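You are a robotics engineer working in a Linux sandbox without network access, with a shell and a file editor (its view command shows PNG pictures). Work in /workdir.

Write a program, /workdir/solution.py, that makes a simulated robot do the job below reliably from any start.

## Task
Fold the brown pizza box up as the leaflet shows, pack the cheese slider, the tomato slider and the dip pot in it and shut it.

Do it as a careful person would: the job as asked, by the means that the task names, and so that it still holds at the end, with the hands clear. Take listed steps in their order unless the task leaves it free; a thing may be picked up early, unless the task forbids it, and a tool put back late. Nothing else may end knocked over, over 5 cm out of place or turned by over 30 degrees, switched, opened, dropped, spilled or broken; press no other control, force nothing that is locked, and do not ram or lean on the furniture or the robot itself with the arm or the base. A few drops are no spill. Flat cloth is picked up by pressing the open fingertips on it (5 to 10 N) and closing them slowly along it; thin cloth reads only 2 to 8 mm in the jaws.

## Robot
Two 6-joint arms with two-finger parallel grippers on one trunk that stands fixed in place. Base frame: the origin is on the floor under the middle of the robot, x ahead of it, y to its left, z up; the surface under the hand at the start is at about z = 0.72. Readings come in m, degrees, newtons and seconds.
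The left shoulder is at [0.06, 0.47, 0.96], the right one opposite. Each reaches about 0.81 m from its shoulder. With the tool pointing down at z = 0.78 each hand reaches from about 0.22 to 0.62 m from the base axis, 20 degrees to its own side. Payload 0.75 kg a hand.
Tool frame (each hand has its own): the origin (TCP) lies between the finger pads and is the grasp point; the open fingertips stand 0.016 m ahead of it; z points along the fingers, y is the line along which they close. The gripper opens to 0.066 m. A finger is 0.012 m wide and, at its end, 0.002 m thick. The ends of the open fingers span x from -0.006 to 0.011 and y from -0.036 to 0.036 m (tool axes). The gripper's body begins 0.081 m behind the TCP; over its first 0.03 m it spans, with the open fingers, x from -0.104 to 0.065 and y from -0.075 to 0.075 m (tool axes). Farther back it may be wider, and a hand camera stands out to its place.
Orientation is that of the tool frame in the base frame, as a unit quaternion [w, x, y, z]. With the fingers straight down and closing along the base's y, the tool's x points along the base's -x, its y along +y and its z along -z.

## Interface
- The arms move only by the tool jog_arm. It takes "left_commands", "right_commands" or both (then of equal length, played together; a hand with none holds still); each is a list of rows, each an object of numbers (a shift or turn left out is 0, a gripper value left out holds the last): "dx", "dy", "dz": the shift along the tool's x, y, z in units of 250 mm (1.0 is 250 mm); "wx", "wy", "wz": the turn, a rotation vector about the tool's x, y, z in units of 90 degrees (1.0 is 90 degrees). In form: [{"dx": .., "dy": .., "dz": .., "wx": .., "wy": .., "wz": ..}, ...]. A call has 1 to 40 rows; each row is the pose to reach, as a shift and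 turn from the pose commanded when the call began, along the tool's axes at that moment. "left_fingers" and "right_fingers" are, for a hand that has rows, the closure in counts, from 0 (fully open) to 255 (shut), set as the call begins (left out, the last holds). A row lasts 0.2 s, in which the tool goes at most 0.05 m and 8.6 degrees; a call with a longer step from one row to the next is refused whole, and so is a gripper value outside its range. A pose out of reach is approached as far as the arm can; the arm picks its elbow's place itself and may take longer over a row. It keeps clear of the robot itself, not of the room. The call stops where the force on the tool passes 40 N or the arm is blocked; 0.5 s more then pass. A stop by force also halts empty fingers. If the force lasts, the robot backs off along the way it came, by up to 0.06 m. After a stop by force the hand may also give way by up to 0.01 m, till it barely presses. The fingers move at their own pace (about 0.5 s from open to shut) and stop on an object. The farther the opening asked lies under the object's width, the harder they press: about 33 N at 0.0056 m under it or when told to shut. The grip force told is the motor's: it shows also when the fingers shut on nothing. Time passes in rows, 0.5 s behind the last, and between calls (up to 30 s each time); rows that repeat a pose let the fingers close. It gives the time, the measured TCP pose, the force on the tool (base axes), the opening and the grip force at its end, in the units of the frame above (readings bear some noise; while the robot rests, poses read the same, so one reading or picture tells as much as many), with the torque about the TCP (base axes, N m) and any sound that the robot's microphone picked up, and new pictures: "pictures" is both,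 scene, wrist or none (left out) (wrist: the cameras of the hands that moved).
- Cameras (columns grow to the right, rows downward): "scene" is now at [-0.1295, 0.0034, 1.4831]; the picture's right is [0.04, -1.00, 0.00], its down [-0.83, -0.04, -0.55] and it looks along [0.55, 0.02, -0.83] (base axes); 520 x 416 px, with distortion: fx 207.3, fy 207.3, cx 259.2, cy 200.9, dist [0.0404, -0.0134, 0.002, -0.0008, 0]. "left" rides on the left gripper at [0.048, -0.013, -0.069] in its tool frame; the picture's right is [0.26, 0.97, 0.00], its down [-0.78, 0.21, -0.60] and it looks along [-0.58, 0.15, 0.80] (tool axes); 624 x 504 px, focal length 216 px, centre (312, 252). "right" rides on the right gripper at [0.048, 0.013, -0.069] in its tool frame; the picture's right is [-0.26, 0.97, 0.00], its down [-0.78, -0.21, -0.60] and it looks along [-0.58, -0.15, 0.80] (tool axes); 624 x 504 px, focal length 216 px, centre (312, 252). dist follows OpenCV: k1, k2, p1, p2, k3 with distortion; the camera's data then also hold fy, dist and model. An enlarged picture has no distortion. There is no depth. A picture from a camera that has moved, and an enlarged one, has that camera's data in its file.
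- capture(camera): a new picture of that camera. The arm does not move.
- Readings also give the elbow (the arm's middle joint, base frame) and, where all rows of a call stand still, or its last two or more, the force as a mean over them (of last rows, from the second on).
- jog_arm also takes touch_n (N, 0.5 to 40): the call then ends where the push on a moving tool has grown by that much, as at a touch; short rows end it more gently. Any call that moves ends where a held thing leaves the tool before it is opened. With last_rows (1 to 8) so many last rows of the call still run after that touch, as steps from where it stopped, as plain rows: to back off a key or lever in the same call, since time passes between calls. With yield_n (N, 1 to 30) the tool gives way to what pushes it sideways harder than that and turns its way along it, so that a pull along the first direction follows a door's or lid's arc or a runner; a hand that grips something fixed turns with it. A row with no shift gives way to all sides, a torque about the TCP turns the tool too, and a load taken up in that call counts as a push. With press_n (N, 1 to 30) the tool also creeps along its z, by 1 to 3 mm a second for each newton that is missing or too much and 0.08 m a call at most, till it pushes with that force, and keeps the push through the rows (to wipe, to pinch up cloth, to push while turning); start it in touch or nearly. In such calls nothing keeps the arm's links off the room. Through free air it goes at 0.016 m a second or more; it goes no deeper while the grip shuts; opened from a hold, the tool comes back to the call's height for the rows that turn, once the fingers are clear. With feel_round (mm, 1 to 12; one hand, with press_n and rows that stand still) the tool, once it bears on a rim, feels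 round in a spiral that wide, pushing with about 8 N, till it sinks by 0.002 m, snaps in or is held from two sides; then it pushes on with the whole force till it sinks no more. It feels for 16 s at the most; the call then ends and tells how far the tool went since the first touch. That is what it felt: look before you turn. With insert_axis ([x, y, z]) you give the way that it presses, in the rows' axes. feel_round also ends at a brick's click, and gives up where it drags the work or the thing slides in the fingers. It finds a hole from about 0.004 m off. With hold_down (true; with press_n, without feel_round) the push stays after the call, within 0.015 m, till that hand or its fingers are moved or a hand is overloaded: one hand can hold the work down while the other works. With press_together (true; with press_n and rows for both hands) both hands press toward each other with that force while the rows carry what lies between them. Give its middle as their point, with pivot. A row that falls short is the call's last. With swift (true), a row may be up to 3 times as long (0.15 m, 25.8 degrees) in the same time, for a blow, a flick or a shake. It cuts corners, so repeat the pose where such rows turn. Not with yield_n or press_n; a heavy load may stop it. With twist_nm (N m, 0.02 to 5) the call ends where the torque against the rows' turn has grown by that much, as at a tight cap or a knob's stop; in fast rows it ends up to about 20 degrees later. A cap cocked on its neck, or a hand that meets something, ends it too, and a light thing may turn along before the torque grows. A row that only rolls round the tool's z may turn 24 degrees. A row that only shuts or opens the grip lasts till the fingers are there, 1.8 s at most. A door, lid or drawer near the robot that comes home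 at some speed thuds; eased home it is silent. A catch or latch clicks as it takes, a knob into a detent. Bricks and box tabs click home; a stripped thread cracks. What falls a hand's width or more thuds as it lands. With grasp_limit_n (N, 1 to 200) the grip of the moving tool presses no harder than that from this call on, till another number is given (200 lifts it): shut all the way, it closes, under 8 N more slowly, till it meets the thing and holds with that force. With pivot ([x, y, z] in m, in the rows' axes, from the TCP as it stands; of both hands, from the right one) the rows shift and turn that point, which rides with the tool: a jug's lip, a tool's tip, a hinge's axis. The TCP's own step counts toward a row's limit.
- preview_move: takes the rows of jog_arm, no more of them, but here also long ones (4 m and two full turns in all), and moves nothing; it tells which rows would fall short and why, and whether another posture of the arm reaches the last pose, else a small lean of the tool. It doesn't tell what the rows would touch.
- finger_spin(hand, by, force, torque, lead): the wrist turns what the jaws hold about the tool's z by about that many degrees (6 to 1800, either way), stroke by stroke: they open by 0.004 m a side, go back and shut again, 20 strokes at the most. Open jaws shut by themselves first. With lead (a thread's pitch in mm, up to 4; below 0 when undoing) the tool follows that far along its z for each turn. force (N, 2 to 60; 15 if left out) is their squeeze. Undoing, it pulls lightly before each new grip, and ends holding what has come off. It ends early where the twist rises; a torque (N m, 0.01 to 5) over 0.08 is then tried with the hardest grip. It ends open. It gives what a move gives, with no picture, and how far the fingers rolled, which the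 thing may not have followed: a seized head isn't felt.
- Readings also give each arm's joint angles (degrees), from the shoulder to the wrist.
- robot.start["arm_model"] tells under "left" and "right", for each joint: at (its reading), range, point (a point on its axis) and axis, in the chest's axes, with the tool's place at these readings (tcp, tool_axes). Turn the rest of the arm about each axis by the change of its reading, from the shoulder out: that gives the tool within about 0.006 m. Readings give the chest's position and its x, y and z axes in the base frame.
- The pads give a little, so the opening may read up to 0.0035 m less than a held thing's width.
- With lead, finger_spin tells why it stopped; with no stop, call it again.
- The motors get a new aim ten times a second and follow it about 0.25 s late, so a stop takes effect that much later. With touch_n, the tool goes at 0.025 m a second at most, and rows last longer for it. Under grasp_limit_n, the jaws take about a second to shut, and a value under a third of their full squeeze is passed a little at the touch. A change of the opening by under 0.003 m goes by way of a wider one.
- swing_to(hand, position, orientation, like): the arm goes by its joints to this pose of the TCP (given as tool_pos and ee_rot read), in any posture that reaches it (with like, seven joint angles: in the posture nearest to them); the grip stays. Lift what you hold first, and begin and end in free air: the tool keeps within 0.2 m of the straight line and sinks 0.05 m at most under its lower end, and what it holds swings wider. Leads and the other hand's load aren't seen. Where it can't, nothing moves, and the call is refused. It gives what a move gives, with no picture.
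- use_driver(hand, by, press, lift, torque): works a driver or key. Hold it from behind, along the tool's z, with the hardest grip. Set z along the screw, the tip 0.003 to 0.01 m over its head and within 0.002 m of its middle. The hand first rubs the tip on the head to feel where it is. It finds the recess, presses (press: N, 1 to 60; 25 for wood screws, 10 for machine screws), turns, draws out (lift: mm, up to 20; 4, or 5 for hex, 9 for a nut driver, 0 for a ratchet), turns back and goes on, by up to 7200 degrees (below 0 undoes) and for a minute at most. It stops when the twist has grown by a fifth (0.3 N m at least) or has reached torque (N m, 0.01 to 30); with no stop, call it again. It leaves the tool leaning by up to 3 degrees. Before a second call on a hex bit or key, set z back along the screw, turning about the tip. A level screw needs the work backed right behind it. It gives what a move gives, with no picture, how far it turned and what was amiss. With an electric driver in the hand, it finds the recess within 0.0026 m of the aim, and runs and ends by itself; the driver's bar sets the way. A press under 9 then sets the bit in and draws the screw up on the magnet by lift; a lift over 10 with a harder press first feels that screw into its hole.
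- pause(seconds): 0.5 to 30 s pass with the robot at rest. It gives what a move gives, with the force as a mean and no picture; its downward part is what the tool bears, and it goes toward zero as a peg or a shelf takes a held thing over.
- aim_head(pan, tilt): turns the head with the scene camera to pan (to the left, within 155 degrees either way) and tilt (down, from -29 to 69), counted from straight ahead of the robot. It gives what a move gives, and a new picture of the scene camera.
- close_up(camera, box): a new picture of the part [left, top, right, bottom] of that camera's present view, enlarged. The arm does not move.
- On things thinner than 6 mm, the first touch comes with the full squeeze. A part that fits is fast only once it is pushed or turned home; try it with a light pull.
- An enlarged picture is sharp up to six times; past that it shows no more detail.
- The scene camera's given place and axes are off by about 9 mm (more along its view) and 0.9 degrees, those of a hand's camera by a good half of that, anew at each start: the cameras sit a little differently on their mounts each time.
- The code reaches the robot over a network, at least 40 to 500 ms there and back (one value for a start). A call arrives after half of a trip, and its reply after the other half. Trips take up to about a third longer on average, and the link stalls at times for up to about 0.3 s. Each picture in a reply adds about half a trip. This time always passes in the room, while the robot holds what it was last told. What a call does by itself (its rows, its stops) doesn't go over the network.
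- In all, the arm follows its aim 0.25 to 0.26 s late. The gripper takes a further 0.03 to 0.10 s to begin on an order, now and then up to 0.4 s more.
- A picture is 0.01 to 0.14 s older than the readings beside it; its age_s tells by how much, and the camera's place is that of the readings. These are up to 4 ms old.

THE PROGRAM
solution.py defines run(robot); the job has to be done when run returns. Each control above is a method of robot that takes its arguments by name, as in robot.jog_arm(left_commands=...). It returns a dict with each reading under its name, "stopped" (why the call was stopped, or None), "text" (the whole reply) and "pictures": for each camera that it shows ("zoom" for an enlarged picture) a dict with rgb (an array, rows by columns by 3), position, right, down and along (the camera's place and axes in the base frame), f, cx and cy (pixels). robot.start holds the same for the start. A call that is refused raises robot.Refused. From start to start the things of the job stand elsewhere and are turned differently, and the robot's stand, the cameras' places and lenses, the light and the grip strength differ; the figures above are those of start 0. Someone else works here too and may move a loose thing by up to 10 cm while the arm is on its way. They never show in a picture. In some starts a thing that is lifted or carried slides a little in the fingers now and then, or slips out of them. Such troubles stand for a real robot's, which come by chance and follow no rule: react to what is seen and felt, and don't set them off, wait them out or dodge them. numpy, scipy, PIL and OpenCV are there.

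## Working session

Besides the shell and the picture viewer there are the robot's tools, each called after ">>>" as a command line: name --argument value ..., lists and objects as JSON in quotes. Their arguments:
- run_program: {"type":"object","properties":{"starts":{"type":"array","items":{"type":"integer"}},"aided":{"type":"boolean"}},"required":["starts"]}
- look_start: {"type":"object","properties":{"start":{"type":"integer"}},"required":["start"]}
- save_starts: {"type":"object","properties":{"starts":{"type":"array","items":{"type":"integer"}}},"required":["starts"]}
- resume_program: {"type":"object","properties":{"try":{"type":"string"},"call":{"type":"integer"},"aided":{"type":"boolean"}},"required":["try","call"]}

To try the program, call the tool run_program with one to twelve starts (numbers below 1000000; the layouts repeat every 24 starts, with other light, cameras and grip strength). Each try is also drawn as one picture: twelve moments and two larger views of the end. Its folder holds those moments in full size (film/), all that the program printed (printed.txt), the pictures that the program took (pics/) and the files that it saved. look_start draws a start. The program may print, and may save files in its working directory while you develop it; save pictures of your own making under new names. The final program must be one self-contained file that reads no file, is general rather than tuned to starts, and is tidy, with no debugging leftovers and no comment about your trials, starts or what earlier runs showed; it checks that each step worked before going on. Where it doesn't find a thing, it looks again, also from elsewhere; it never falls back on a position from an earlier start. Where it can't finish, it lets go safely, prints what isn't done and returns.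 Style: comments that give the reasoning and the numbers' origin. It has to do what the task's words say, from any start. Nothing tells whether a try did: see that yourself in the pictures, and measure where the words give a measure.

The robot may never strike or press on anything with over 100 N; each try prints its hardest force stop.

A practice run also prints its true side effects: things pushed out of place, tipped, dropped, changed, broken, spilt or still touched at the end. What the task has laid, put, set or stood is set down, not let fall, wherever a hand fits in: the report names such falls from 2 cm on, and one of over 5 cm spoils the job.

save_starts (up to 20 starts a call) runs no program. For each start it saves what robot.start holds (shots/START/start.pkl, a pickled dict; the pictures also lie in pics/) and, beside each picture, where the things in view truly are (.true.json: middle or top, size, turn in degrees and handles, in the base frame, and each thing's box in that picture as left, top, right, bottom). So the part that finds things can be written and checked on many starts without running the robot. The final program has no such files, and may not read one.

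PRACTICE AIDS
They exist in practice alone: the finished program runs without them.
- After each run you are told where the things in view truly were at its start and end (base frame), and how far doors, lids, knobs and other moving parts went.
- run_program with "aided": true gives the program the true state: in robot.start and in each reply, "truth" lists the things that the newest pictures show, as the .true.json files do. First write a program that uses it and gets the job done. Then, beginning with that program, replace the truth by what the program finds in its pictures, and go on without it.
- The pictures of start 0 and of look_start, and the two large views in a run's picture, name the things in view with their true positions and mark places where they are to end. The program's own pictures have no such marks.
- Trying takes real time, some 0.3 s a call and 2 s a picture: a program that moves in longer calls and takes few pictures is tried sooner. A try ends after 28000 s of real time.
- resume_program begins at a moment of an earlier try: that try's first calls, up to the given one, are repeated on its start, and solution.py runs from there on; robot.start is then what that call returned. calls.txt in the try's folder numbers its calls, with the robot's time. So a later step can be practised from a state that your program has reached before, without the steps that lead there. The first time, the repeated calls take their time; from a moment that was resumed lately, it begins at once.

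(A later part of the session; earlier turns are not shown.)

```bash
cd /workdir; cat src/d_motion.py dev/harness.py
```

```text
# ---------------------------------------------------------------- moving

Plan = namedtuple('Plan', 'score arm R index tips q balls')


def tilted(toward, lean, side, roll=0.0):
    """Tool axes with the wrist leaning 'toward' and to the left of that; at roll 0 the jaws close that way."""
    across = np.cross(UP, toward)
    z = -unit(UP + np.multiply.outer(np.tan(np.radians(lean)), toward)
              + np.multiply.outer(np.tan(np.radians(side)), across))
    return frame(z, np.cross(z, across)) @ rot(2, np.radians(roll))


def resting_height(R):
    """How far above a level surface the middle of the tilted 10 x 4 mm tip is when it touches."""
    return 4.9 * abs(R[..., 2, 0]) + 2 * abs(R[..., 2, 1])


class Mover:
    """Plays paths on the robot and finds paths that keep clear of the room and the other arm."""

    def __init__(self, robot):
        self.robot = robot
        self.left, self.right = self.arms = Arm('left'), Arm('right')
        self.rng = np.random.default_rng(0)
        self.box = None
        self.things = {}        # everything on the table but the box, as slabs
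        self.heard = ''
        self.take(robot.start)
        for arm in self.arms:
            arm.q, arm.sent = arm.measured(), self.tool_reading(arm)

    def other(self, arm):
        return self.right if arm is self.left else self.left

    def tool_reading(self, arm):
        w, x, y, z = self.reply[arm.name + '_ee_rot']
        return np.array(self.reply[arm.name + '_tool_pos']) * 1000, Rotation.from_quat([x, y, z, w]).as_matrix()

    def opening(self, arm):
        return self.reply[arm.name + '_finger_gap'] * 1000

    def take(self, reply):
        """Note a reply. Joint readings are rounded to 0.1 degrees, so the finer tool reading sharpens them."""
        self.reply = reply
        self.heard += reply['text']
        for arm in self.arms:
            q = np.radians(np.delete(reply[arm.name + '_joint angles'], 2)) * arm.signs
            p, R = self.tool_reading(arm)
            axes, points, tip, R_joints = chain(arm.shoulder, q)
            tcp = tip - R_joints @ TIP
            rates = np.r_[np.cross(axes, tcp - points).T / 0.1, axes.T / 0.0012, np.eye(6) / 0.0005]
            misses = np.r_[(p - tcp) / 0.1, turn_vector(R @ R_joints.T) / 0.0012, np.zeros(6)]
            arm.read = q + np.linalg.lstsq(rates, misses, rcond=None)[0]
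        return reply

    def play(self, paths, gaps=None, **options):
        """Run lists of (posture, force), one row each, on one or both arms."""
        count = max(len(path) for path in paths.values())
        poses = {}
        for arm, path in paths.items():
            poses[arm] = []
            for q, force in path + path[-1:] * (count - len(path)):
                axes, points, tip, _ = chain(arm.shoulder, q)
                # Friction acts against the way each joint goes; a growing push sinks in by 0.25 mm a newton.
                sink = 0.25 * force * max(1 - norm(arm.force) / max(norm(force), 1e-6), 0)
                shift = q - arm.q + np.linalg.solve(np.c_[np.cross(axes, tip - points), axes].T, np.r_[sink, 0, 0, 0])
                arm.sliding = np.clip(arm.sliding + shift / np.radians(0.08), -1, 1)
                arm.q, arm.force = q, force
                poses[arm].append(arm.command_for(q, force))
        for arm, gap in (gaps or {}).items():
            arm.gap = gap
            options[arm.name + '_fingers'] = finger_counts(gap)
        slides = 0
        while poses[arm]:
            poses = {arm: seq[1:] for arm, seq in self.legal_rows(poses).items()}
            for arm, seq in poses.items():
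                p0, R0 = arm.sent
                options[arm.name + '_commands'] = [
                    dict(zip(('dx', 'dy', 'dz', 'wx', 'wy', 'wz'),
                             np.r_[(p - p0) @ R0 / 250, turn_vector(R0.T @ R) / (np.pi / 2)].tolist()))
                    for p, R in seq[:40]]
            stopped = self.take(self.robot.jog_arm(**options))['stopped']
            for arm, seq in poses.items():
                arm.sent = self.tool_reading(arm) if stopped else seq[:40][-1]
            # Open jaws that slide off a panel are taken for a lost hold; that is no reason to stop.
            slid = re.search(r'row (\d+) \((\w+) hand\): the held thing left', stopped or '')
            if stopped and not (slid and not getattr(self, slid[2]).holding):
                for arm in paths:
                    arm.q, arm.force = arm.measured(), NO_FORCE
                raise Miss(stopped)
            slides += bool(slid)
            poses = {arm: seq[int(slid[1]) - (slides < 4) if slid else 40:] for arm, seq in poses.items()}
            for arm in paths:
                if f'{arm.name} hand out of reach' in self.reply['text'] and not poses[arm] and (
                        norm(arm.pose(arm.measured())[0] - arm.pose()[0]) > 9 + norm(arm.force)):
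                    self.settle(arm)
                    raise Miss(f'the {arm.name} hand fell short')

    @staticmethod
    def legal_rows(poses):
        """The last commanded pose and these, with more between where a row would pass 50 mm or 8.6 degrees."""
        rows = {arm: [arm.sent] for arm in poses}
        for goals in zip(*poses.values()):
            steps = [(seq[-1], p - seq[-1][0], turn_vector(seq[-1][1].T @ R))
                     for seq, (p, R) in zip(rows.values(), goals)]
            parts = int(max(max(norm(d) / 48, np.degrees(norm(w)) / 8.4) for _, d, w in steps)) + 1
            for seq, ((p, R), d, w) in zip(rows.values(), steps):
                seq += [(p + d * i / parts, R @ turn(w * i / parts)) for i in range(1, parts + 1)]
        return rows

    def straight(self, arm, ways):
        """Rows that take the tip through the ways in straight lines."""
        (tip, R), force, rows = arm.pose(), arm.force, []
        for way in ways:
            w = turn_vector(R.T @ way.R)
            count = max(1, int(np.ceil(max(norm(way.tip - tip) / way.step, np.degrees(norm(w)) / 6,
                                           norm(way.force - force) / 6) - 1e-6)))
            for f in np.arange(1, count + 1) / count:
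                q = arm.solve(tip + (way.tip - tip) * f, R @ turn(w * f))
                if joint_room(q) < -9 or abs(q - (rows[-1][0] if rows else arm.q)).max() > 1:
                    raise Miss(f'the {arm.name} arm cannot follow its path')
                rows.append((q, force + (way.force - force) * f))
            tip, R, force = way.tip, way.R, way.force
        return rows

    def move(self, arm, *ways, gap=None, rest=0, **options):
        """Move one hand. If the other presses on the box, it leans against half of the sideways push."""
        rows = self.straight(arm, ways or [Way(*arm.pose(), arm.force)])
        paths = {arm: rows + rows[-1:] * rest}
        holder = self.other(arm)
        if holder.force[2] < 0 and any(force.any() for _, force in rows):
            paths[holder] = [(holder.q, np.r_[-force[:2] / 2, holder.force[2]]) for _, force in rows]
        self.play(paths, None if gap is None else {arm: gap}, **options)

    def settle(self, arm):
        """In free air: put what the arm is off its aim into the next commands."""
        arm.q = arm.measured()
        arm.sent = arm.command_for(arm.q, arm.force)

    def room(self):
        return [PLATE, *self.things.values()]

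    def rate(self, arm, R, tips, gap, boxes, touched=(), cost=0.0, keep=30):
        """The best of many strokes, whose tip passes tips[:, k] with axes R or R[:, k] while the box is boxes[k].

        The fingers may touch the named panels and come down to the table; all else should stay 25 mm off.
        """
        q = arm.solve(tips, R if R.ndim == 4 else R[:, None])
        room = joint_room(q).min(1)
        smooth = abs(np.diff(q, axis=1, prepend=q[:, :1])).max((1, 2)) < 2.2
        index = np.flatnonzero((room > 0) & smooth)
        q, cost = q[index], np.broadcast_to(cost, len(R))[index]
        balls = arm.balls(q, gap)
        clear = np.minimum(clearance(balls, self.room()), clearance(balls, [TABLE_TOP], FINGER_COUNT)).min(1)
        near = clear < 40       # the robot refuses commands that meet its plate, and those lack the offsets
        clear[near] = np.minimum(clear[near], clearance(arm.balls(q[near] - arm.offsets, gap), [PLATE]).min(1) + 2)
        for k, box in enumerate(boxes):
            at = balls[:, min(k, q.shape[1] - 1)]
            clear = np.minimum(clear, clearance(at, box.solids(), FINGER_COUNT))
            clear = np.minimum(clear, clearance(at, box.solids(*touched), 2) + 10)
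        score = (np.minimum(clear, 25) + 3 * np.minimum(clear - 10, 0) + 0.5 * np.minimum(room[index], 15)
                 - cost - 1.5 * abs(q[:, 0] - arm.q).max(1))
        return [Plan(score[i], arm, R[index[i]], index[i], tips[index[i]], q[i], balls[i])
                for i in np.argsort(-score)[:keep] if clear[i] > 3]

    @staticmethod
    def pair(first, second):
        """The best two plans, one of each list, that also keep the arms apart: score and both plans."""
        best = -np.inf, None, None
        scores, balls = np.array([b.score for b in second]), np.array([b.balls for b in second], np.float32)
        for a in first if second else ():
            hopeful = np.flatnonzero(a.score + scores + 30 > best[0])
            if len(hopeful):
                apart = arm_to_arm(a.balls.astype(np.float32), balls[hopeful, :, None]).min((1, 2))
                total = a.score + scores[hopeful] + np.minimum(apart, 30) + 3 * np.minimum(apart - 15, 0)
                total[apart < 6] = -np.inf
                if total.max() > best[0]:
                    best = total.max(), a, second[hopeful[total.argmax()]]
        return best

    def free_space(self, arm, q, gap):
        balls = arm.balls(q, gap)
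        solids = self.room() + [TABLE_TOP] + (self.box.solids() if self.box else [])
        return np.minimum(clearance(balls, solids), arm_to_arm(balls, self.other(arm).balls()) - 5)

    def route(self, arm, goal, gap):
        """Postures from here to the goal with straight, free joint moves between them; None if none is found."""
        nodes = [arm.q, goal]
        for q in (arm.q, goal):
            tip, R = arm.pose(q)
            home = unit((arm.shoulder - tip) * [1, 1, 0])
            nodes += [arm.solve(tip + shift, R) for d in (25, 60, 130)
                      for shift in (UP * d, -R[:, 2] * d, (UP + home) * d)]
            spread = tip + UP * 130 + home * 60 + self.rng.normal(0, 70, (25, 3))
            nodes += list(arm.solve(spread, Rotation.from_rotvec(self.rng.normal(0, 0.3, (25, 3))).as_matrix() @ R))
        nodes = np.array(nodes[:2] + [q for q in nodes[2:] if joint_room(q) > 0])
        tips, space = arm.pose(nodes)[0], self.free_space(arm, nodes, gap)

        def length(i, j):
            return max(norm(tips[i] - tips[j]) / 45, np.degrees(abs(nodes[i] - nodes[j]).max()) / 8)

        def free(i, j):
            f = np.linspace(0, 1, int(3 * length(i, j)) + 3)
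            wanted = np.minimum(20, np.minimum(space[i] + 12 * f * length(i, j) / 4,
                                               space[j] + 12 * (1 - f) * length(i, j) / 4) - 2)
            return (self.free_space(arm, nodes[i] + f[:, None] * (nodes[j] - nodes[i]), gap) > wanted).all()

        queue, done = [(0.0, 0.0, [0])], set()
        while queue:
            _, so_far, path = heapq.heappop(queue)
            if path[-1] in done or (len(path) > 1 and not free(*path[-2:])):
                continue
            if path[-1] == 1:
                return nodes[path]
            done.add(path[-1])
            for j in range(len(nodes)):
                if j not in done and (j == 1 or space[j] > 15):
                    total = so_far + length(path[-1], j) + 1
                    heapq.heappush(queue, (total + length(j, 1), total, path + [j]))
        return None

    def fly(self, arm, tip, R, gap=None, **options):
        """Take a free hand to a pose, sending the other one out of the way if it has to."""
        goal = arm.solve(tip, R)
        if joint_room(goal) < -9:
            raise Miss(f'a place is out of reach of the {arm.name} arm')
        other, widest = self.other(arm), max(arm.gap, gap or 0)
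        crowded = arm_to_arm(arm.balls(goal, widest), other.balls()) < 30 and not other.force.any()
        postures = None if crowded else self.route(arm, goal, widest)
        if postures is None and not other.force.any() and norm(other.pose()[0] - self.parking(other)) > 30:
            self.park(other)
        if postures is None:
            postures = self.route(arm, goal, widest)
        if postures is None:
            raise Miss(f'no free way for the {arm.name} arm')
        rows = []
        for a, b in zip(postures, postures[1:]):
            tips, axes = arm.pose(a + np.linspace(0, 1, 11)[:, None] * (b - a))
            turns = np.degrees(norm(turn_vector(np.swapaxes(axes[:-1], 1, 2) @ axes[1:])))
            count = int(10 * max(norm(np.diff(tips, axis=0)).max() / 40, turns.max() / 7.5)) + 1
            rows += [(a + (b - a) * f, NO_FORCE) for f in np.r_[np.arange(1, count + 1) / count, 1]]
        self.play({arm: rows}, None if gap is None else {arm: gap}, **options)
        self.settle(arm)

    @staticmethod
    def parking(arm):
        """Well above the table and off to the arm's own side."""
        return np.array([300.0, arm.shoulder[1] * 0.75, 1060.0])

    def park(self, arm):
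        R = tilted(np.array([0.0, 1.0, 0.0]), np.zeros(12), np.zeros(12), np.arange(12) * 30.0)
        tips = np.broadcast_to(self.parking(arm), (12, 1, 3))
        self.fly(arm, self.parking(arm), self.rate(arm, R, tips, arm.gap, [])[0].R)


import pickle, time
np.set_printoptions(precision=1, suppress=True, linewidth=200)
TRUE={'left side':'side-','right side':'side+','left front ear':'front ear-','right front ear':'front ear+','left back ear':'back ear-','right back ear':'back ear+','left lid wing':'wing-','right lid wing':'wing+','lid flap':'flap'}
SHORT=lambda k:''.join(w[0] for w in k.split()).upper()+k[-1]*(k[-1] in'+-')
I=lambda v:'['+' '.join('%.0f'%x for x in v)+']'
class Counter:
    def __init__(s,robot,n=0): s._r=robot; s.start=robot.start; s.Refused=robot.Refused; s.n=n; s.known={}; s.fresh={}
    def __getattr__(s,k):
        f=getattr(s._r,k)
        def g(**a):
            r=f(**a); s.n+=1; s.learn(r); return r
        return g
    def learn(s,r):
        s.last=r.get('truth')
        for t in r.get('truth') or []:
            k=t['name'].replace('brown pizza box','').strip() or 'base'; k=TRUE.get(k,k); s.known[k]=s.fresh[k]=t
def true_box(fresh,box):
    ang={k:t['now'] for k,t in fresh.items() if 'now' in t and k in PANELS}; b=box.folded(ang); P=[];Q=[]
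    for k,t in fresh.items():
        if k=='base': P.append(b.at(0,0,1.5,'base')); Q.append(t['centre'])
        elif k in PANELS and k in('side+','side-','front wall','back wall','lid','flap'): P.append(b.crease(k).middle); Q.append(t['pivot'])
    if len(P)<3: return b,None
    P=np.array(P);Q=np.array(Q)*1000+[0,0,.5]; p=P[:,:2]-P[:,:2].mean(0); q=Q[:,:2]-Q[:,:2].mean(0)
    a=np.arctan2(np.sum(p[:,0]*q[:,1]-p[:,1]*q[:,0]),np.sum(p*q)); R=rot(2,a)[:2,:2]
    return b.moved(np.r_[Q[:,:2].mean(0)+R@(b.place[:2]-P[:,:2].mean(0)),b.place[2]+np.degrees(a)]),abs(Q[:,2]-P[:,2]).max()
def known_things(T):
    o={}
    for k in('cheese slider','tomato slider','dip pot'):
        if k in T: c=np.array(T[k]['centre'])*1000; o[k]=Slab([(28*cos(a),28*sin(a)) for a in range(0,360,45)],46,t=np.r_[c[:2],TABLE])
    if 'order tray' in T: t=T['order tray']; o['tray']=Slab(rectangle(-50,50,-135,135),9,rot(2,np.radians(t['yaw'])),np.r_[np.array(t['centre'][:2])*1000,TABLE])
    if 'pizza box leaflet' in T: c=np.array(T['pizza box leaflet']['centre'])*1000; yaw=T['pizza box leaflet']['yaw']
    else: c=np.array([420,-500,853.]); yaw=-135
    R=rot(2,np.radians(yaw))@rot(0,np.radians(54)); o['leaflet']=Slab(rectangle(-210,210,-200,164),60,R,c-R[:,2]*60)
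    return o
class Dev(TOP):
    def __init__(s,robot,state=None):
        s.log=open('log.txt','w'); s.rec=[]; s.shots=[]; s.off=np.zeros(3); s.fine=s.both=False
        c=Counter(robot); c.learn(robot.start)
        if state: c.start=state['stub']
        super().__init__(c)
        if state:
            for arm,d in zip(s.arms,state['arms']): arm.__dict__.update(d)
            s.box=Box(*state['box']); s.robot.n=state['n']; s.things={k:Slab(*v) for k,v in state['things'].items()}
            s.__dict__.update({{'shift':'off'}.get(k,k):v for k,v in state['more'].items()}); s.scene=View(state['scene'],None,None); s.scene.R,s.scene.eye=s.camera(s.scene,s.errors)
    def say(s,*a): print(s.robot.n,*a,file=s.log,flush=True)
    def save(s,name):
        v=s.scene; R,e=v.told
        pickle.dump(dict(arms=[a.__dict__ for a in s.arms],box=(s.box.place,s.box.ground,s.box.angles),n=s.robot.n,things={k:(t.corners,t.thickness,t.R,t.t) for k,t in s.things.items()},
            more={k:getattr(s,k) for k in('errors','off','items','peaks') if hasattr(s,k)},scene=dict(right=R[:,0],down=R[:,1],along=R[:,2],position=e/1000,f=v.focal[0],cx=v.centre[0],cy=v.centre[1],dist=v.lens,rgb=None)),open(f'state_{name}.pkl','wb'))
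        s.say('STATE',name,'t=%.0f'%s.reply.get('t',0))
    def take(s,r):
        for l in r['text'].split('\n'):
            if getattr(s,'reply',None) is not None and l and not l.startswith(('t:','left_','right_','chest','head pan','left joints allow','right joints allow','stops so far','picture','scene','left:','right:','truth','zoom')): s.say('|',l[:220])
        return super().take(r)
    def play(s,paths,gaps=None,**k):
        try: super().play(paths,gaps,**k)
        finally:
            for a in paths: s.rec.append((s.robot.n,a.name,a.q,a.measured(),a.sliding,a.force,np.array(s.reply[a.name+'_wrist_force']),a.sent,a.offsets))
            pickle.dump(s.rec,open('rec.pkl','wb'))
    def view(s,picture,arm=None):
        v=super().view(picture,arm)
        s.shots.append(dict(n=s.robot.n,arm=arm and arm.name,pic={k:x for k,x in picture.items() if k!='rgb'},read=[a.read for a in s.arms],gaps=[a.gap for a in s.arms],errors=s.errors,box=s.box and (s.box.place,s.box.ground,s.box.angles),truth=s.robot.last))
        pickle.dump(s.shots,open('shots.pkl','wb')); return v
    def note(s,what,*a):
        if what=='team':
            sc,w,h=a
            if w is None: s.say('team none'); return
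            d=lambda p:f"{p.arm.name[0]} {p.score:.0f} at {I(s.local(p.tips[0])[:2])} z {I(100*(s.box.axes()@p.R.reshape(-1,3,3)[-1][:,2])[:2])}"
            s.say(f'team {sc:.0f} apart {arm_to_arm(w.balls[:,None],h.balls).min():.0f}:',d(w),'|',d(h))
        else: s.say(what,*a)
    def local(s,p): return s.box.axes()@(p-s.box.at(0,0,0))
    def show(s,arm,tag=''):
        p=arm.pose(arm.measured())[0]; A=s.box.axes()
        s.say(' ',tag,arm.name[0],'tip',I(s.local(p)),'err',I(A@(p-arm.pose()[0])),'ff',I(A@arm.force),'F',I(A@s.reply[arm.name+'_wrist_force']),'gap %.1f'%s.opening(arm),'grip',s.reply[arm.name+'_grip_force'])
    def tell(s,tag=''):
        b,dz=true_box(s.robot.fresh,s.box)
        s.say('   T',tag,b.place+s.off,'' if dz is None or dz<2.5 else f'dz {dz:.0f}',' '.join(f"{SHORT(k)}={t['now']:.0f}" for k,t in sorted(s.robot.fresh.items()) if abs(t.get('now',0))>0.5))
        return b
    def peek(s,tag='',cam='scene'):
        s.robot.fresh={}; s.robot.capture(camera=cam); return s.tell(tag)
    def trace(s,arm,name,ways,**k):
        if not s.fine: s.move(arm,*ways,rest=1,**k); s.show(arm,name); return
        for i in range(0,len(ways),s.fine):
            s.robot.fresh={}; s.move(arm,*ways[i:i+s.fine],pictures='both' if s.both else 'scene',**k); k={}; F=s.robot.fresh
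            names=('front wall','wall top','inner wall','side+','side-') if name=='front wall' else (name,) if isinstance(name,str) else name
            s.show(arm,' '.join('%s=%.0f'%(SHORT(n),F[n]['now']) for n in names if n in F))
    def look(s,angles={}):
        s.box=s.box.folded(angles); s.robot.fresh={}
        for a in s.arms: s.hand_view(a)
        s.zoom_view(s.box.at(0,0,20,'base') if s.box.ground=='base' else s.box.at(-200,0))
        b=s.tell('look'); s.box=b.moved(b.place+s.off)
    def begin(s):
        s.scene=s.view(s.robot.start['pictures']['scene']); s.box=find_blank(s.scene); s.things=known_things(s.robot.known)
        s.say('found',s.box.place); s.robot.fresh={}; share=s.calibrate(); b,_=true_box(s.robot.fresh,s.box); s.off=s.box.place-b.place
        s.things=known_things(s.robot.known); s.say('cal share %.2f'%share,s.box.place,'off truth',s.off,list(s.things))
        for e in(s.errors[:12],s.errors[12:24]): s.say(e*np.r_[[57.3]*9,[1]*3])
        s.save('cal')
_init=View.__init__
def _vi(s,p,arm,balls): _init(s,p if p['rgb'] is not None else dict(p,rgb=np.zeros((416,520,3),np.uint8)),arm,balls)
View.__init__=_vi
def AB(a,b,h=45): return np.array([(a+b)/2**.5,(a-b)/2**.5,h])
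def run(robot):
    global STATE
    if STATE:
        q=np.radians([np.delete(robot.start[n+'_joint angles'],2)*Arm(n).signs for n in('left','right')])
        STATE=min(STATE,key=lambda st:abs(np.array([a['read'] for a in st['arms']])-q).sum())
    d=Dev(robot,STATE)
    try: test(d)
    except Exception as e:
        import traceback; d.say(traceback.format_exc()[-900:])
    d.say('END t=%.0f'%d.reply.get('t',0))
```

```bash
cd /workdir; sed -n 1,290p src/f_fold.py
```

```text
# ---------------------------------------------------------------- folding
# Measured on this card: a crease bent to some angle springs back to 0.64 of what that exceeds 15 degrees,
# and resists with about 1.6 N mm a radian for each mm of its length.

HOLD_FORCE = 24.0       # on the base: with the finger's friction enough for the folds, and well under the 40 N stop
EDGE_PUSH = 9.5         # on a flat panel's edge: enough to lift it past its yield, less than the holder bears
FOLD_GAP = 40.0
STRIP = ('front wall', 'wall top', 'inner wall')
STRIP_SPOTS = (22, 52, 82)      # along the inner wall's edge: on a tab or clear of both


def rest_after(peak):
    return 0.64 * max(peak - 15, 0)


def peak_for(rest):
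    return rest / 0.64 + 15


def fold_force(angle, rest, length, radius):
    return 1.6 * length * np.radians(max(angle - max(rest, rest_after(angle)), 0)) / radius


def outer_finger(R, outward, gap):
    """From between the jaws to the end of the finger that lies toward 'outward'."""
    y = R[..., 1]
    return y * np.sign(np.sum(y * outward, axis=-1, keepdims=True)) * gap / 2


def under_edge(edge, radial, outward, depth, R):
    """Where the tip is when a panel's edge has ridden 'depth' up the outer finger's face.

    Once the panel is steeper than the finger, the finger's end pushes on its face, that far from the edge.
    """
    along = np.cross(UP, outward)
    down = unit(R[..., 2] - np.multiply.outer(R[..., 2] @ along, along))
    steeper = (-radial @ outward > down @ outward)[..., None]
    return edge + depth * np.where(steeper, -radial, down) - outer_finger(R, outward, FOLD_GAP)


class Folder(Watcher):
    """The folds. One hand presses the box on the table, the other works."""

    def __init__(self, robot):
        super().__init__(robot)
        self.peaks = {}

    def insist(self, what, done, attempt, tries=5):
        """Attempt a step, draw back and look, until the look shows that it is done."""
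        for _ in range(tries):
            if done():
                return
            try:
                attempt()
            except Miss as miss:
                self.note('miss', what, miss)
                print(f'Failed to {what} ({miss}), looking again.')
            self.withdraw()
            self.look()
        if not done():
            raise GiveUp(f'could not {what}')

    def withdraw(self):
        """Take all push off both hands, loosen their hold and lift them the way that is freest."""
        for arm in self.arms:
            if arm.force.any():
                arm.q = arm.measured()
            if arm.holding:
                self.release(arm, self.opening(arm) + 20)
        paths = {}
        for arm in self.arms:
            tip, R = arm.pose()
            if tip[2] < TABLE + 75:
                ups = UP - np.linspace(0, 1, 4)[:, None] * R[:, 2] * [1, 1, 0] / max(-R[2, 2], 0.5)
                tips = tip + ups[:, None] * np.linspace(0, TABLE + 85 - tip[2], 7)[1:, None]
                space = np.nan_to_num(self.free_space(arm, arm.solve(tips, R), arm.gap), nan=-99)
                paths[arm] = self.straight(arm, [Way(tip, R), Way(tips[np.minimum(space, 20).sum(1).argmax(), -1], R, step=25)])
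        if paths:
            self.play(paths)

    def best_place(self, wish, shapes, margin, *tasks):
        """The place nearest the wished one where the box, in all these shapes, keeps a margin to the room.

        Each task lists ways (arm, opening, tips, axes) to work at the box as it stands; one should be possible there.
        """
        here = self.box.place
        points = np.concatenate([rim_points(shape)[::6] for shape in shapes]
                                + [slab.world(np.c_[slab.corners, 0 * slab.offsets])
                                   for shape in shapes for slab in shape.solids()])
        best = np.array(wish, float)
        for spread in (35, 25, 10, 4):
            places = best + self.rng.normal(0, spread, (200, 3)) * [1, 1, 0.18] * np.arange(200).clip(0, 1)[:, None]
            turns = rot(2, np.radians(places[:, 2] - here[2]))

            def there(points):
                return (points - here * [1, 1, 0]) @ np.swapaxes(turns, 1, 2) + (places * [1, 1, 0])[:, None]

            # If it cannot be helped, the tray may be nudged; the leaflet less so, and the plate not at all.
            cost = norm((places - wish) * [1, 1, 4])
            for name, solid in (self.things | {'plate': PLATE}).items():
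                overlap = np.maximum(margin - solid.distance(there(points), sideways=True).min(1), 0)
                cost += {'plate': 20, 'leaflet': 4}.get(name, 0.5) * overlap ** 2
            for task in tasks:
                hardships = []
                for arm, gap, tips, R in task:
                    q = arm.solve(there(tips), turns[:, None] @ R)
                    clear = np.nan_to_num(clearance(arm.balls(q, gap), self.room()))
                    hardships.append((np.maximum(6 - joint_room(q), 0) ** 2 + np.maximum(14 - clear, 0) ** 2).max(1))
                cost += 2 * np.min(hardships, axis=0)
            best = places[cost.argmin()]
        return best

    def pressing_plans(self, arm, spots, boxes, keep=300, dragged=None):
        """Ways to press with the shut fingers on one of the spots (u, v) of the panels that lie on the table."""
        n = 900
        home = unit((arm.shoulder - boxes[0].at(*spots[0])) * [1, 1, 0])
        R = tilted(home, self.rng.uniform(-30, 52, n), self.rng.uniform(-42, 42, n), self.rng.uniform(-180, 180, n))
        spots = np.c_[np.array(spots)[self.rng.integers(len(spots), size=n)], CARD + resting_height(R)]
        places = [boxes[0]] + [dragged] * bool(dragged)
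        tips = np.stack([box.slabs[box.ground].world(spots) for box in places], 1)
        tilt = np.degrees(np.arccos(-R[:, 2, 2]))
        flat = [name for name in PANELS if all(box.axes(name)[2, 2] > 0.99 for box in boxes)]
        return self.rate(arm, R, tips, 0, boxes + places[1:], flat, 0.1 * tilt + np.maximum(tilt - 42, 0), keep)

    def team(self, options):
        """Of several (worker's plans, holder's plans), the best pair."""
        score, work, hold = max((self.pair(*option) for option in options), key=lambda found: found[0])
        self.note('team', score, work, hold)
        if work is None:
            raise Miss('there is no room for both hands')
        return work, hold

    def make_room(self, arm, postures):
        """Park the other hand if it is near any of these postures."""
        other = self.other(arm)
        if arm_to_arm(arm.balls(postures), other.balls()).min() < 30 and not other.force.any():
            self.park(other)

    def hover(self, arm, tip, R, gap):
        """Come to a place above the work and take out what the arm is off there."""
        self.fly(arm, tip, R, gap)
        self.move(arm, Way(tip, R), rest=1)

    def press(self, plan, force=HOLD_FORCE):
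        tip, R = plan.tips[0], plan.R
        self.make_room(plan.arm, plan.q)
        self.hover(plan.arm, tip + UP * 18, R, 0)
        self.move(plan.arm, Way(tip, R, step=6), Way(tip, R, -UP * force), rest=1)

    def drag(self, place):
        """Drag the flat blank under two pressing fingers, which grip the card a little better than the table does.

        They press far apart and near the corners of panels, or the table's friction would win in a turn.
        """
        start, end = self.box, self.box.moved(place)
        spots = {self.left: [(120, 80), (75, 80), (70, 130), (120, 130), (175, 75), (120, 40)],
                 self.right: [(-120, -80), (-75, -80), (-70, -130), (-120, -130), (-170, -75), (-75, -40)]}
        plans = self.team([[self.pressing_plans(arm, spots[arm], [start], 40, end) for arm in self.arms]])
        for plan in plans:
            self.press(plan, 12)
        aims = {plan.arm: plan.tips[0] for plan in plans}
        for share in (1, 0.6, 0.6):
            left = [(plan.tips[1] - plan.arm.pose(plan.arm.measured())[0]) * [1, 1, 0] for plan in plans]
            if max(norm(left)) < 5:
                break
            paths = {}
            for plan, d in zip(plans, left):
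                tips = np.linspace(aims[plan.arm], aims[plan.arm] + d * share, int(max(norm(left)) / 10) + 3)
                force = 2.5 * d / max(norm(d), 5) - UP * 12
                paths[plan.arm] = [(plan.arm.solve(tip, plan.R), force) for tip in [*tips, tips[-1]]]
                aims[plan.arm] = tips[-1]
            self.play(paths)
        self.box = end

    def pinch(self, arm, force=14):
        """Shut the jaws on card, so lightly that their opening still shows whether there is any."""
        arm.holding = True
        self.move(arm, gap=0, rest=5, grasp_limit_n=force)
        self.show(arm, 'pinch')
        if self.opening(arm) < 0.7:
            raise Miss('the jaws shut on nothing')

    def release(self, arm, gap):
        arm.holding = False
        self.move(arm, gap=gap, rest=2, grasp_limit_n=200)

    def pinch_pose(self, box, name, along, depth, side, flip):
        """Tip and axes for the jaws astride a standing wall, 'depth' down from its top, the wrist leaning along it."""
        crease, angle = box.crease(name), box.angles[name]
        z = -np.multiply.outer(cos(side), crease.radial(angle)) - np.multiply.outer(sin(side), crease.along)
        tip = (crease.middle + crease.radial(angle) * (PANELS[name].reach - depth)
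               + crease.normal(angle) * PANELS['wall top'].reach / 2 * (name == 'front wall')
               + np.multiply.outer(along, crease.along))
        return tip, frame(z, np.multiply.outer(flip, crease.normal(angle)))

    def take_hold(self, boxes, walls, depth=24, force=14):
        """Pinch one of the walls so that the hand can go along with all these boxes. Returns the arm and its ways."""
        n, plans = 300, []
        for name in walls:
            grasp = self.rng.uniform(-55, 55, n), depth, self.rng.uniform(-35, 35, n), self.rng.choice([-1, 1], n)
            path = [boxes[0], *boxes, boxes[-1]]
            tips, R = (np.stack(part, 1) for part in zip(*[self.pinch_pose(box, name, *grasp) for box in path]))
            tips[:, [0, -1]] -= R[..., 2][:, [0, -1]] * (depth + 20)
            for arm in self.arms:
                plans += self.rate(arm, R, tips, 32, path, STRIP if name == 'front wall' else [name],
                                   abs(grasp[0]) / 20 + abs(grasp[2]) / 8, 1)
        if not plans:
            raise Miss('no hand can get hold of the box')
        score, arm, R, _, tips, _, _ = max(plans, key=lambda plan: plan.score)
        self.note('hold', round(score), arm.name)
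        self.make_room(arm, arm.solve(tips, R))
        self.hover(arm, tips[0], R[0], 32)
        self.move(arm, Way(tips[1], R[1]))
        self.pinch(arm, force)
        return arm, [Way(*pose) for pose in zip(tips[1:], R[1:])]

    def shift(self, place, walls):
        """Pinch one of the standing walls and slide the box along the table."""
        arm, (start, end, away) = self.take_hold([self.box, self.box.moved(place)], walls)
        self.move(arm, *[way._replace(tip=way.tip + UP * 3) for way in (start, end)], end, rest=1)
        self.box = self.box.moved(place)
        self.release(arm, 32)
        self.move(arm, away)

    def edge_stroke(self, name, start, peak, R, swing, along):
        """Box and way for each step of the stroke that raises a panel whose edge is off the table.

        Past upright the hand leans back by 'swing' more, which spares reach.
        """
        crease, reach = self.box.crease(name), PANELS[name].reach
        steps = []
        for angle in np.linspace(start, peak, int((peak - start) / 6) + 2):
            depth = np.interp(angle, [start + 15, start + 50], [min(reach * sin(start), 12), 12])
            axes = about(crease.along, swing * np.interp(angle, [70, 125], [0, 1])) @ R
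            tip = under_edge(crease.point(angle, reach, along), crease.radial(angle), crease.out, depth, axes)
            force = (0.8 * fold_force(angle, start, 176, reach - depth) * crease.normal(angle)
                     - np.interp(angle, [25, 55], [6, 0]) * crease.radial(angle))
            steps.append((self.box.folded({name: angle}), Way(tip, axes, force)))
        return steps

    def plan_lift(self, name, stroke, alongs, inwards):
        """Both hands' parts in a stroke that starts at the edge of a panel; the holder presses in line with it.

        The open hand leans 15 degrees away from the panel, so that the finger's face is a steep ramp.
        Returns the holder's plan, the working arm, its axes at the first touch, and the stroke's arguments.
        """
        box, crease, n = self.box, self.box.crease(name), 250
        lean, side = self.rng.uniform(10, 22, n), self.rng.uniform(14, 28, n) * self.rng.choice([-1, 1], n)
        flip, swing = self.rng.choice([0, 180], n), self.rng.uniform(0, 28, n)
        R = tilted(crease.out, lean, side, flip)
        first = tilted(crease.out, self.rng.uniform(3, lean - 4), -3 * np.sign(side), flip + 12 * np.sign(side))
        options = []
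        for along in alongs:
            steps = stroke(R, swing, along)
            boxes, ways = zip(*[steps[k] for k in np.r_[0, np.linspace(0, len(steps) - 1, 5), 1].astype(int)])
            tips = np.stack([way.tip for way in ways], 1)
            tips[:, :2] += crease.out * 8
            tips[:, -1] += UP * 15 - crease.out * 40        # where the soft arm jumps to if the finger slips off
            axes = np.stack([first] + [way.R for way in ways[1:]], 1)
            spots = [(crease.middle + crease.along * (along + aside) - crease.out * inward - box.at(0, 0))
                     @ box.axes()[:2].T for aside in (-20, 0, 20) for inward in inwards]
            cost = 0.5 * abs(lean - 15) + 0.3 * (abs(side) - 14) + abs(along) / 25 + swing / 20
            touched = STRIP if name == 'front wall' else [name]
            options += [([plan._replace(index=(plan.index, along))
                          for plan in self.rate(arm, axes, tips, FOLD_GAP, boxes, touched, cost)],
                         self.pressing_plans(self.other(arm), spots, list(boxes[1:6:2]))) for arm in self.arms]
        work, hold = self.team(options)
        i, along = work.index
        return hold, work.arm, first[i], (R[i], swing[i], along)

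    def engage_edge(self, arm, R, tip, force, outward):
        """Bring the finger down beside the edge, onto the table if the edge is low, and up to it."""
        low = tip[2] - abs(R[2, 1]) * FOLD_GAP / 2 < TABLE + 2
        tip, down = tip + UP * 4.9 * abs(R[2, 0]), -UP * 5 * low
        self.hover(arm, tip + outward * 8 + UP * 12, R, FOLD_GAP)
        self.move(arm, Way(tip + outward * 7, R, NO_FORCE, 5), Way(tip + outward * 7, R, down), Way(tip, R, down, 4),
                  Way(tip, R, force + down), rest=1)

    def start_lift(self, arm, first, R, crease, reach, along):
        """Flat card offers no gap to get under: push on its edge, and return the ways that lift it by 33 degrees.

        One corner of the finger's end takes the edge up by friction. That would slip at about 15 degrees,
        so after 4 mm the hand rocks from the axes 'first' to R, which walks the other corner under the edge.
        """
        corner = np.array([4.9 * np.sign(R[2, 0]), 0, 0])

        def way(angle, axes):
            return Way(crease.point(angle, reach, along) - outer_finger(axes, crease.out, FOLD_GAP) - axes @ corner, axes,
                       fold_force(angle, 0, 176, reach) * crease.normal(angle) - EDGE_PUSH * crease.radial(angle), 3)
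```

```bash
cd /workdir; sed -n 290,560p src/f_fold.py
```

```text
        ways = [way(0, first), way(5, first), way(8, frame(R[:, 2], first[:, 1])), way(9, R)]
        self.engage_edge(arm, first, ways[0].tip, ways[0].force, crease.out)
        return ways + [way(angle, R) for angle in range(12, 34, 3)]

    def overbend(self, name, rest):
        """How far to bend a crease for it to rest at 'rest': further each time that it has stayed short."""
        now, last = self.box.angles[name], self.peaks.get(name, 0)
        more = min((rest - now) / 0.64, 15) if last and now > rest_after(last) - 20 else 0
        self.peaks[name] = max(peak_for(rest), last + more)
        return self.peaks[name]

    def raise_panel(self, name, rest, dwell=0):
        """Fold a panel up from the table and past its place."""
        peak, crease, start = self.overbend(name, rest), self.box.crease(name), self.box.angles[name]
        alongs = np.linspace(-1, 1, 5) * {'side': 70, 'wing': 32, 'flap': 64}[name[:4]]
        hold, arm, first, (R, swing, along) = self.plan_lift(
            name, lambda *how: self.edge_stroke(name, 0, peak, *how), alongs, (100, 120, 140, 155))
        self.press(hold)
        if start < 3:
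            self.trace(arm, name, self.start_lift(arm, first, R, crease, PANELS[name].reach, along))
            tip = arm.pose()[0]
            self.move(arm, Way(tip, R), Way(tip + crease.out * 18, R))
            start = 6
        steps = self.edge_stroke(name, start, peak, R, swing, along)
        self.engage_edge(arm, R, steps[0][1].tip, steps[0][1].force, crease.out)
        self.trace(arm, name, [way for _, way in steps])
        self.box = self.box.folded({name: rest_after(peak)})
        if dwell:
            self.take(self.robot.pause(seconds=dwell))
        back = [way for box, way in steps if box.angles[name] > rest_after(peak) - 20][::-3]
        self.move(arm, *[Way(way.tip, way.R, step=20) for way in back[1:]])

    def ear_stroke(self, name, peak, lean, flip):
        """Box and way for each step that turns a pinched ear, the wrist leaning toward the ear's crease.

        The jaws reach 13 mm down and cross the top edge 39 mm from the crease, which leaves the inner finger
        room up to 156 degrees. On the way they bring the side wall to 87 degrees, where the ear's lower edge
        still clears the card under it.
        """
        side, steps = PANELS[name].parent, []
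        start, upright = self.box.angles[name], self.box.angles[side]
        for angle in np.linspace(start, peak, int((peak - start) / 5.9) + 2):
            box = self.box.folded({name: angle, side: np.interp(angle, [start, start + 25], [upright, 87])})
            crease = box.folded({side: min(box.angles[side] + 5, 87)}).crease(name)
            up = crease.along * np.sign(crease.along[2])
            z = np.multiply.outer(sin(lean), crease.radial(angle)) - np.multiply.outer(cos(lean), up)
            u, v = np.sign(PANELS[name].hinge)
            steps.append((box, Way(box.at(u * (88.2 + 39), v * 150.2, CARD / 2, name) + z * 13,
                                   frame(z, np.multiply.outer(flip, crease.normal(angle))))))
        return steps

    def turn_ear(self, name, rest):
        """Pinch an ear and roll the hand about its crease. A mere push would lean the softer side wall over."""
        peak, gap = min(self.overbend(name, rest), 156), 20 if name == 'back ear+' else 30
        lean, flip = np.tile(np.arange(-15, 28, 3.0), 2), np.repeat([1, -1], 15)
        steps = self.ear_stroke(name, peak, lean, flip)
        boxes, ways = zip(*[steps[k] for k in np.linspace(0, len(steps) - 1, 7).astype(int)])
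        tips, R = (np.stack(part, 1) for part in list(zip(*ways))[:2])
        u, v = np.sign(PANELS[name].hinge)
        spots = [(a, b) for a in (-40, 0, 40, 55) for b in (-40, 0, 40) if np.hypot(a - 75 * u, b - 70 * v) > 125]
        spots += [(a, b) for a in (165, 178, 193) for b in (30, 55, 68, 82)]
        work, hold = self.team([(self.rate(arm, R, tips, 20, boxes, [name, PANELS[name].parent], abs(lean) / 5),
                                 self.pressing_plans(self.other(arm), spots, list(boxes[::3]))) for arm in self.arms])
        arm, steps = work.arm, self.ear_stroke(name, peak, lean[work.index], flip[work.index])
        self.press(hold, 16)
        first = steps[0][1]
        self.hover(arm, first.tip - first.R[:, 2] * 32, first.R, gap)
        self.move(arm, first)
        self.pinch(arm)
        self.trace(arm, name, [way for _, way in steps], gap=0, grasp_limit_n=200)
        self.box = self.box.folded({name: rest_after(peak) - 3})
        self.take(self.robot.pause(seconds=15))
        self.move(arm, *[way for box, way in steps[-2::-1] if box.angles[name] > rest_after(peak) - 6])
        self.release(arm, 24)

    def strip(self, wall, top):
        """The box with its front wall at an angle, and the two creases of the wall top sharing the angle 'top'."""
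        return self.box.folded({'front wall': wall, 'wall top': top / 2, 'inner wall': top / 2})

    def strip_stroke(self, R, swing, along):
        """Box and way for each step that raises the front wall, from the free edge of the inner wall on.

        A push out there would fold the wall top over before the wall is up. So as soon as that edge is off
        the table, the finger goes in under it, as near to the wall top as lets the other finger clear the ears.
        """
        foot, steps = self.box.crease('front wall'), []
        walls = np.linspace(max(self.box.angles['front wall'], 22), 89, 12)
        for wall, top, lever in [(0, 0, 51.5), (0, 34, 51.5)] + [(wall, 22, 6) for wall in walls]:
            box = self.strip(wall, top)
            finger = box.crease('inner wall').point(top / 2, lever, along)
            steps.append((box, Way(finger - outer_finger(R, foot.out, FOLD_GAP), R,
                                   0.8 * fold_force(wall, 0, 196, 68) * foot.normal(wall))))
        return steps

    def raise_strip(self):
        hold, arm, first, (R, swing, along) = self.plan_lift('front wall', self.strip_stroke, STRIP_SPOTS,
                                                             (110, 130, 150))
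        self.press(hold)
        ways, out = [way for _, way in self.strip_stroke(R, swing, along)[2:]], self.box.axes()[0]
        edge = self.box.at(204.8, along, 0, 'inner wall')
        if edge[2] < TABLE + 5:
            start = self.start_lift(arm, first, R, self.strip(0, 0).crease('wall top'), 58.3, along)
        else:
            beside = edge - outer_finger(R, out, FOLD_GAP) + out * 12
            self.hover(arm, beside + UP * 15, R, FOLD_GAP)
            start = [Way(beside - UP * min(edge[2] - TABLE - 1, 20), R)]
        self.trace(arm, 'front wall', start + [ways[0]._replace(force=-3 * out, step=7)] + ways[1:])
        self.box = self.strip(rest_after(89), 15)
        self.take(self.robot.pause(seconds=12))
        tip = ways[-1].tip
        self.move(arm, *[Way(tip + out * ahead + UP * up, R, step=15) for ahead, up in ((35, 5), (65, 35), (70, 70))])

    def tuck_stroke(self, side, flip, along):
        """Box, way and opening for each step that folds the inner wall over and down.

        The inner finger leads the inner wall, far enough out on it not to tip the front wall past upright,
        where it would wedge the side walls apart. The hand leans outward, so that the other finger gets behind
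        the front wall; closing, it keeps that from springing back, and the wall top ends up between the two.
        """
        out, steps = self.box.axes()[0], []
        rest = [self.box.angles[name] for name in STRIP]
        keys = [(78, 14, 12, 36, 28), (86, 22, 19, 37, 28), (87, 34, 27, 38, 28), (87, 47, 29, 39, 28),
                (87, 56, 35, 39, 28), (87, 58, 48, 40, 28), (87, 62, 60, 41, 25), (88, 66, 70, 42, 19),
                (89, 70, 80, 43, 11), (90, 74, 88, 44, 3)]
        keys = [(*rest, 34, 28)] * 2 + [key for key in keys if key[1] + key[2] > min(rest[1] + rest[2], 100)]
        for k, (wall, top, inner, lever, lean) in enumerate(keys):
            box, R = self.box.folded(dict(zip(STRIP, (wall, top, inner)))), tilted(out, lean + 0 * side, side, flip)
            crease, foot = box.crease('inner wall'), box.crease('front wall')
            finger = crease.point(inner, lever, along)
            if k < 2:       # down beside the free edge, then in under it
                finger += out * (20 * crease.radial(inner) @ out + 12) + UP * 25 * (k == 0)
            gap = 56
            if top + inner > 80:
                gap = (finger - foot.point(wall, 0)) @ foot.normal(wall) / cos(lean + wall - 90) + 3
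            force = 0.8 * fold_force(inner, 0, 188, lever) * crease.normal(inner) * (k > 1)
            if top + inner > 80:
                force *= UP       # the other finger takes the level part
            steps.append((box, Way(finger + outer_finger(R, out, gap), R, force), gap))
        return steps

    def tuck_strip(self):
        side, flip = np.tile(np.arange(-28, 29, 2.0), 2), np.repeat([0, 180], 29)
        spots, options = [(a, b) for a in (-60, -45, -30) for b in (-40, -20, 0, 20, 40)], []
        for along in (50,):
            steps = self.tuck_stroke(side, flip, along)
            boxes, ways, _ = zip(*[steps[k] for k in np.linspace(0, len(steps) - 1, 7).astype(int)])
            tips, R = (np.stack(part, 1) for part in list(zip(*ways))[:2])
            options += [([plan._replace(index=(plan.index, along)) for plan in self.rate(
                arm, R, tips, 40, boxes, STRIP, abs(abs(side) - 20) / 3)],
                self.pressing_plans(self.other(arm), spots, [box for box, _, _ in steps[2:9]])) for arm in self.arms]
        work, hold = self.team(options)
        arm, (i, along) = work.arm, work.index
        steps = self.tuck_stroke(side[i], flip[i], along)
        self.press(hold)
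        self.hover(arm, *steps[0][1][:2], steps[0][2])
        for _, way, gap in steps[1:]:
            self.trace(arm, 'front wall', [way], gap=gap)
        self.box, self.heard = self.strip(90, 180), ''
        self.seat_tabs(arm, along, steps[-1][1].R)
        self.release(arm, 30)

    def seat_tabs(self, arm, along, R):
        tip, out = self.box.at(87.5, along, 14), self.box.axes()[0]
        self.trace(arm, 'front wall', [Way(tip, R, -UP * 8)] * 3)
        arm.holding = True
        self.trace(arm, 'front wall', [Way(tip, R, -UP * 4)] * 4, gap=0)
        for push in (6, 12, 0):
            self.trace(arm, 'front wall', [Way(tip, R, out * push)] * 3)
        if 'click' in self.heard:
            return
        self.trace(arm, 'front wall', [Way(tip, R)] * 4, gap=9)
        other, n = self.other(arm), 600
        top = tilted(self.box.axes()[0], self.rng.uniform(-5, 15, n), self.rng.uniform(-35, 35, n), self.rng.choice([90, -90], n))
        tips = self.box.slabs['base'].world(np.c_[np.full(n, 86), self.rng.uniform(-75, 75, n), np.full(n, 60)])
        plans = self.rate(other, top, tips[:, None], 0, [self.box], [*STRIP, 'front ear+', 'front ear-'], keep=300)
        score, _, plan = self.pair([Plan(0, arm, R, 0, tip[None], arm.q[None], arm.balls(arm.q[None]))], plans)
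        self.note('team', score, plan, plan)
        tip, R = other.pose()
        self.move(other, Way(tip, R), Way(tip + UP * 80, R, step=25))
        self.hover(other, plan.tips[0] + UP * 18, plan.R, 0)
        for f in (0, 12, 24):
            self.trace(other, 'front wall', [Way(plan.tips[0], plan.R, -UP * f, 6)] * 2)
        for gap in (13, 16):
            self.trace(arm, 'front wall', [Way(*arm.pose())] * 4, gap=gap)
        self.move(other, Way(plan.tips[0], plan.R), Way(plan.tips[0] + UP * 25, plan.R))

    def bring(self, place, slack=6):
        """Slide the box to a place: by a wall if one stands, else flat."""
        walls = ('side-', 'side+', 'front wall') if self.box.ground == 'base' else ('front wall',)
        walls = [name for name in walls if self.box.angles[name] > 60]
        self.insist('slide the box to where the hands have room',
                    lambda: norm((self.box.place - place) * [1, 1, 2.5]) < slack,
                    lambda: self.shift(place, walls) if walls else self.drag(place))

    def fold(self, name, rest, slack, how, **options):
        self.insist(f'fold the {name}', lambda: self.box.angles[name] > rest - slack,
                    lambda: how(name, rest, **options))

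    def fold_sides(self):
        for name, wish, slack in (('side-', (311, -191, 45), 16), ('side+', (345, -215, 42), 6)):
            if self.box.angles[name] < 82:
                self.bring(self.best_place(wish, [self.box.folded({name: angle}) for angle in (0, 45, 60, 85)], 8), slack)
                self.fold(name, 85, 3, self.raise_panel, dwell=10)

    def fold_ears(self):
        """Once the ear next to the robot's plate is in, the box can come nearer to the left arm."""
        way = self.ear_stroke('back ear+', 90, np.array([9.0]), np.array([1]))[0][1]
        R = tilted(self.box.axes()[1], np.array([30.0]), 0.0, 90.0)
        self.bring(self.best_place((378, -205, 46), [self.box], 5, [(self.right, 20, way.tip, way.R)],
                                   [(self.left, 0, self.box.at(u, 80)[None], R) for u in (180, 195)]))
        self.fold('back ear+', 91, 10, self.turn_ear)
        self.bring(self.best_place((305, -160, 47), [self.box], 12))
        for name in ('front ear+', 'front ear-', 'back ear-'):
            self.fold(name, 91, 10, self.turn_ear)

    def fold_front(self):
        R = tilted(self.box.axes()[0], np.array([10, 15]), np.array([-3, 20]))
        works = [(self.left, FOLD_GAP, np.array([self.box.at(193, v)] * 2), R) for v in STRIP_SPOTS]
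        self.bring(self.best_place((310, -175, 48), [self.box], 8, works))
        self.insist('raise the front wall', lambda: self.box.angles['front wall'] > 42, self.raise_strip, 3)
        self.save('strip')
        self.insist('lock the front wall', lambda: self.box.angles['inner wall'] > 75, self.tuck_strip, 1)

    def pitched(self, pitch, place):
        """The box with its lid flat on the table and its nose up."""
        return Box(place, 'lid', self.box.angles | {'back wall': pitch})

    def rock_up(self):
        """Fold the back wall by tipping the rest of the box up about its crease.

        The box stays nose up, as far as the crease keeps its bend. So it can slide on over the things in
        front of it, which brings its lid out from under the robot's plate, flat and in reach.
        """
        start, peak = self.box.place, 92
        end = self.best_place((500, -20, 45), [self.pitched(42, start)], 12)
        pitches = np.r_[np.linspace(0, peak, 13), np.linspace(peak, rest_after(peak), 6)[1:]]
        shares = np.interp(np.maximum.accumulate(pitches), [0, 20, 45, peak], [0, 0.5, 0.95, 1])
        boxes = [self.pitched(pitch, start + (end - start) * share) for pitch, share in zip(pitches, shares)]
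        arm, ways = self.take_hold(boxes, ['front wall'], 38, 200)
        self.trace(arm, ('back wall', 'lid', 'back ear+', 'side+', 'side-', 'front wall', 'inner wall'), ways[:13])
        self.box = boxes[-1]
        self.take(self.robot.pause(seconds=10))
        self.move(arm, *ways[13:-1])
        self.release(arm, 32)
        self.move(arm, ways[-1])

    def fold_lid(self):
        for name, wish, rest in (('wing-', (495, -10, 45), 82), ('flap', (495, -10, 45), 98), ('wing+', (525, -40, 43), 82)):
            self.bring(self.best_place(wish, [self.box.folded({name: angle}) for angle in (0, 45, 60, 85)], 8), 14)
            self.fold(name, rest, 6, self.raise_panel, dwell=10)
            self.save(name)

    def rock_down(self):
        """Put the box back on its base. The lid rises as the nose comes down, and passes the robot's plate."""
        start, pitch = self.box.place, self.box.angles['back wall']

        def tipped(tip, place):
            return Box(place, 'lid', self.box.angles, tip)

        end = self.best_place((380, -135, 45), [tipped(pitch, start)], 12)
        middle = self.best_place((2 * start + end) / 3, [tipped(pitch / 2, start)], 12)
        places = np.r_[np.linspace(start, middle, 4)[:-1], np.linspace(middle, end, 5)]
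        boxes = [tipped(pitch * share, place) for share, place in zip((0, 0.17, 0.33, 0.5, 0.63, 0.76, 0.88, 1), places)]
        self.note('down', start, middle, end, [round(min(s.distance(rim_points(b)).min() for s in self.room())) for b in boxes])
        arm, ways = self.take_hold(boxes, ['front wall'], 38, 200)
        self.move(arm, *ways[:-1], rest=1)
        self.box = Box(end, 'base', self.box.angles)
        self.release(arm, 32)
        self.move(arm, ways[-1])
```

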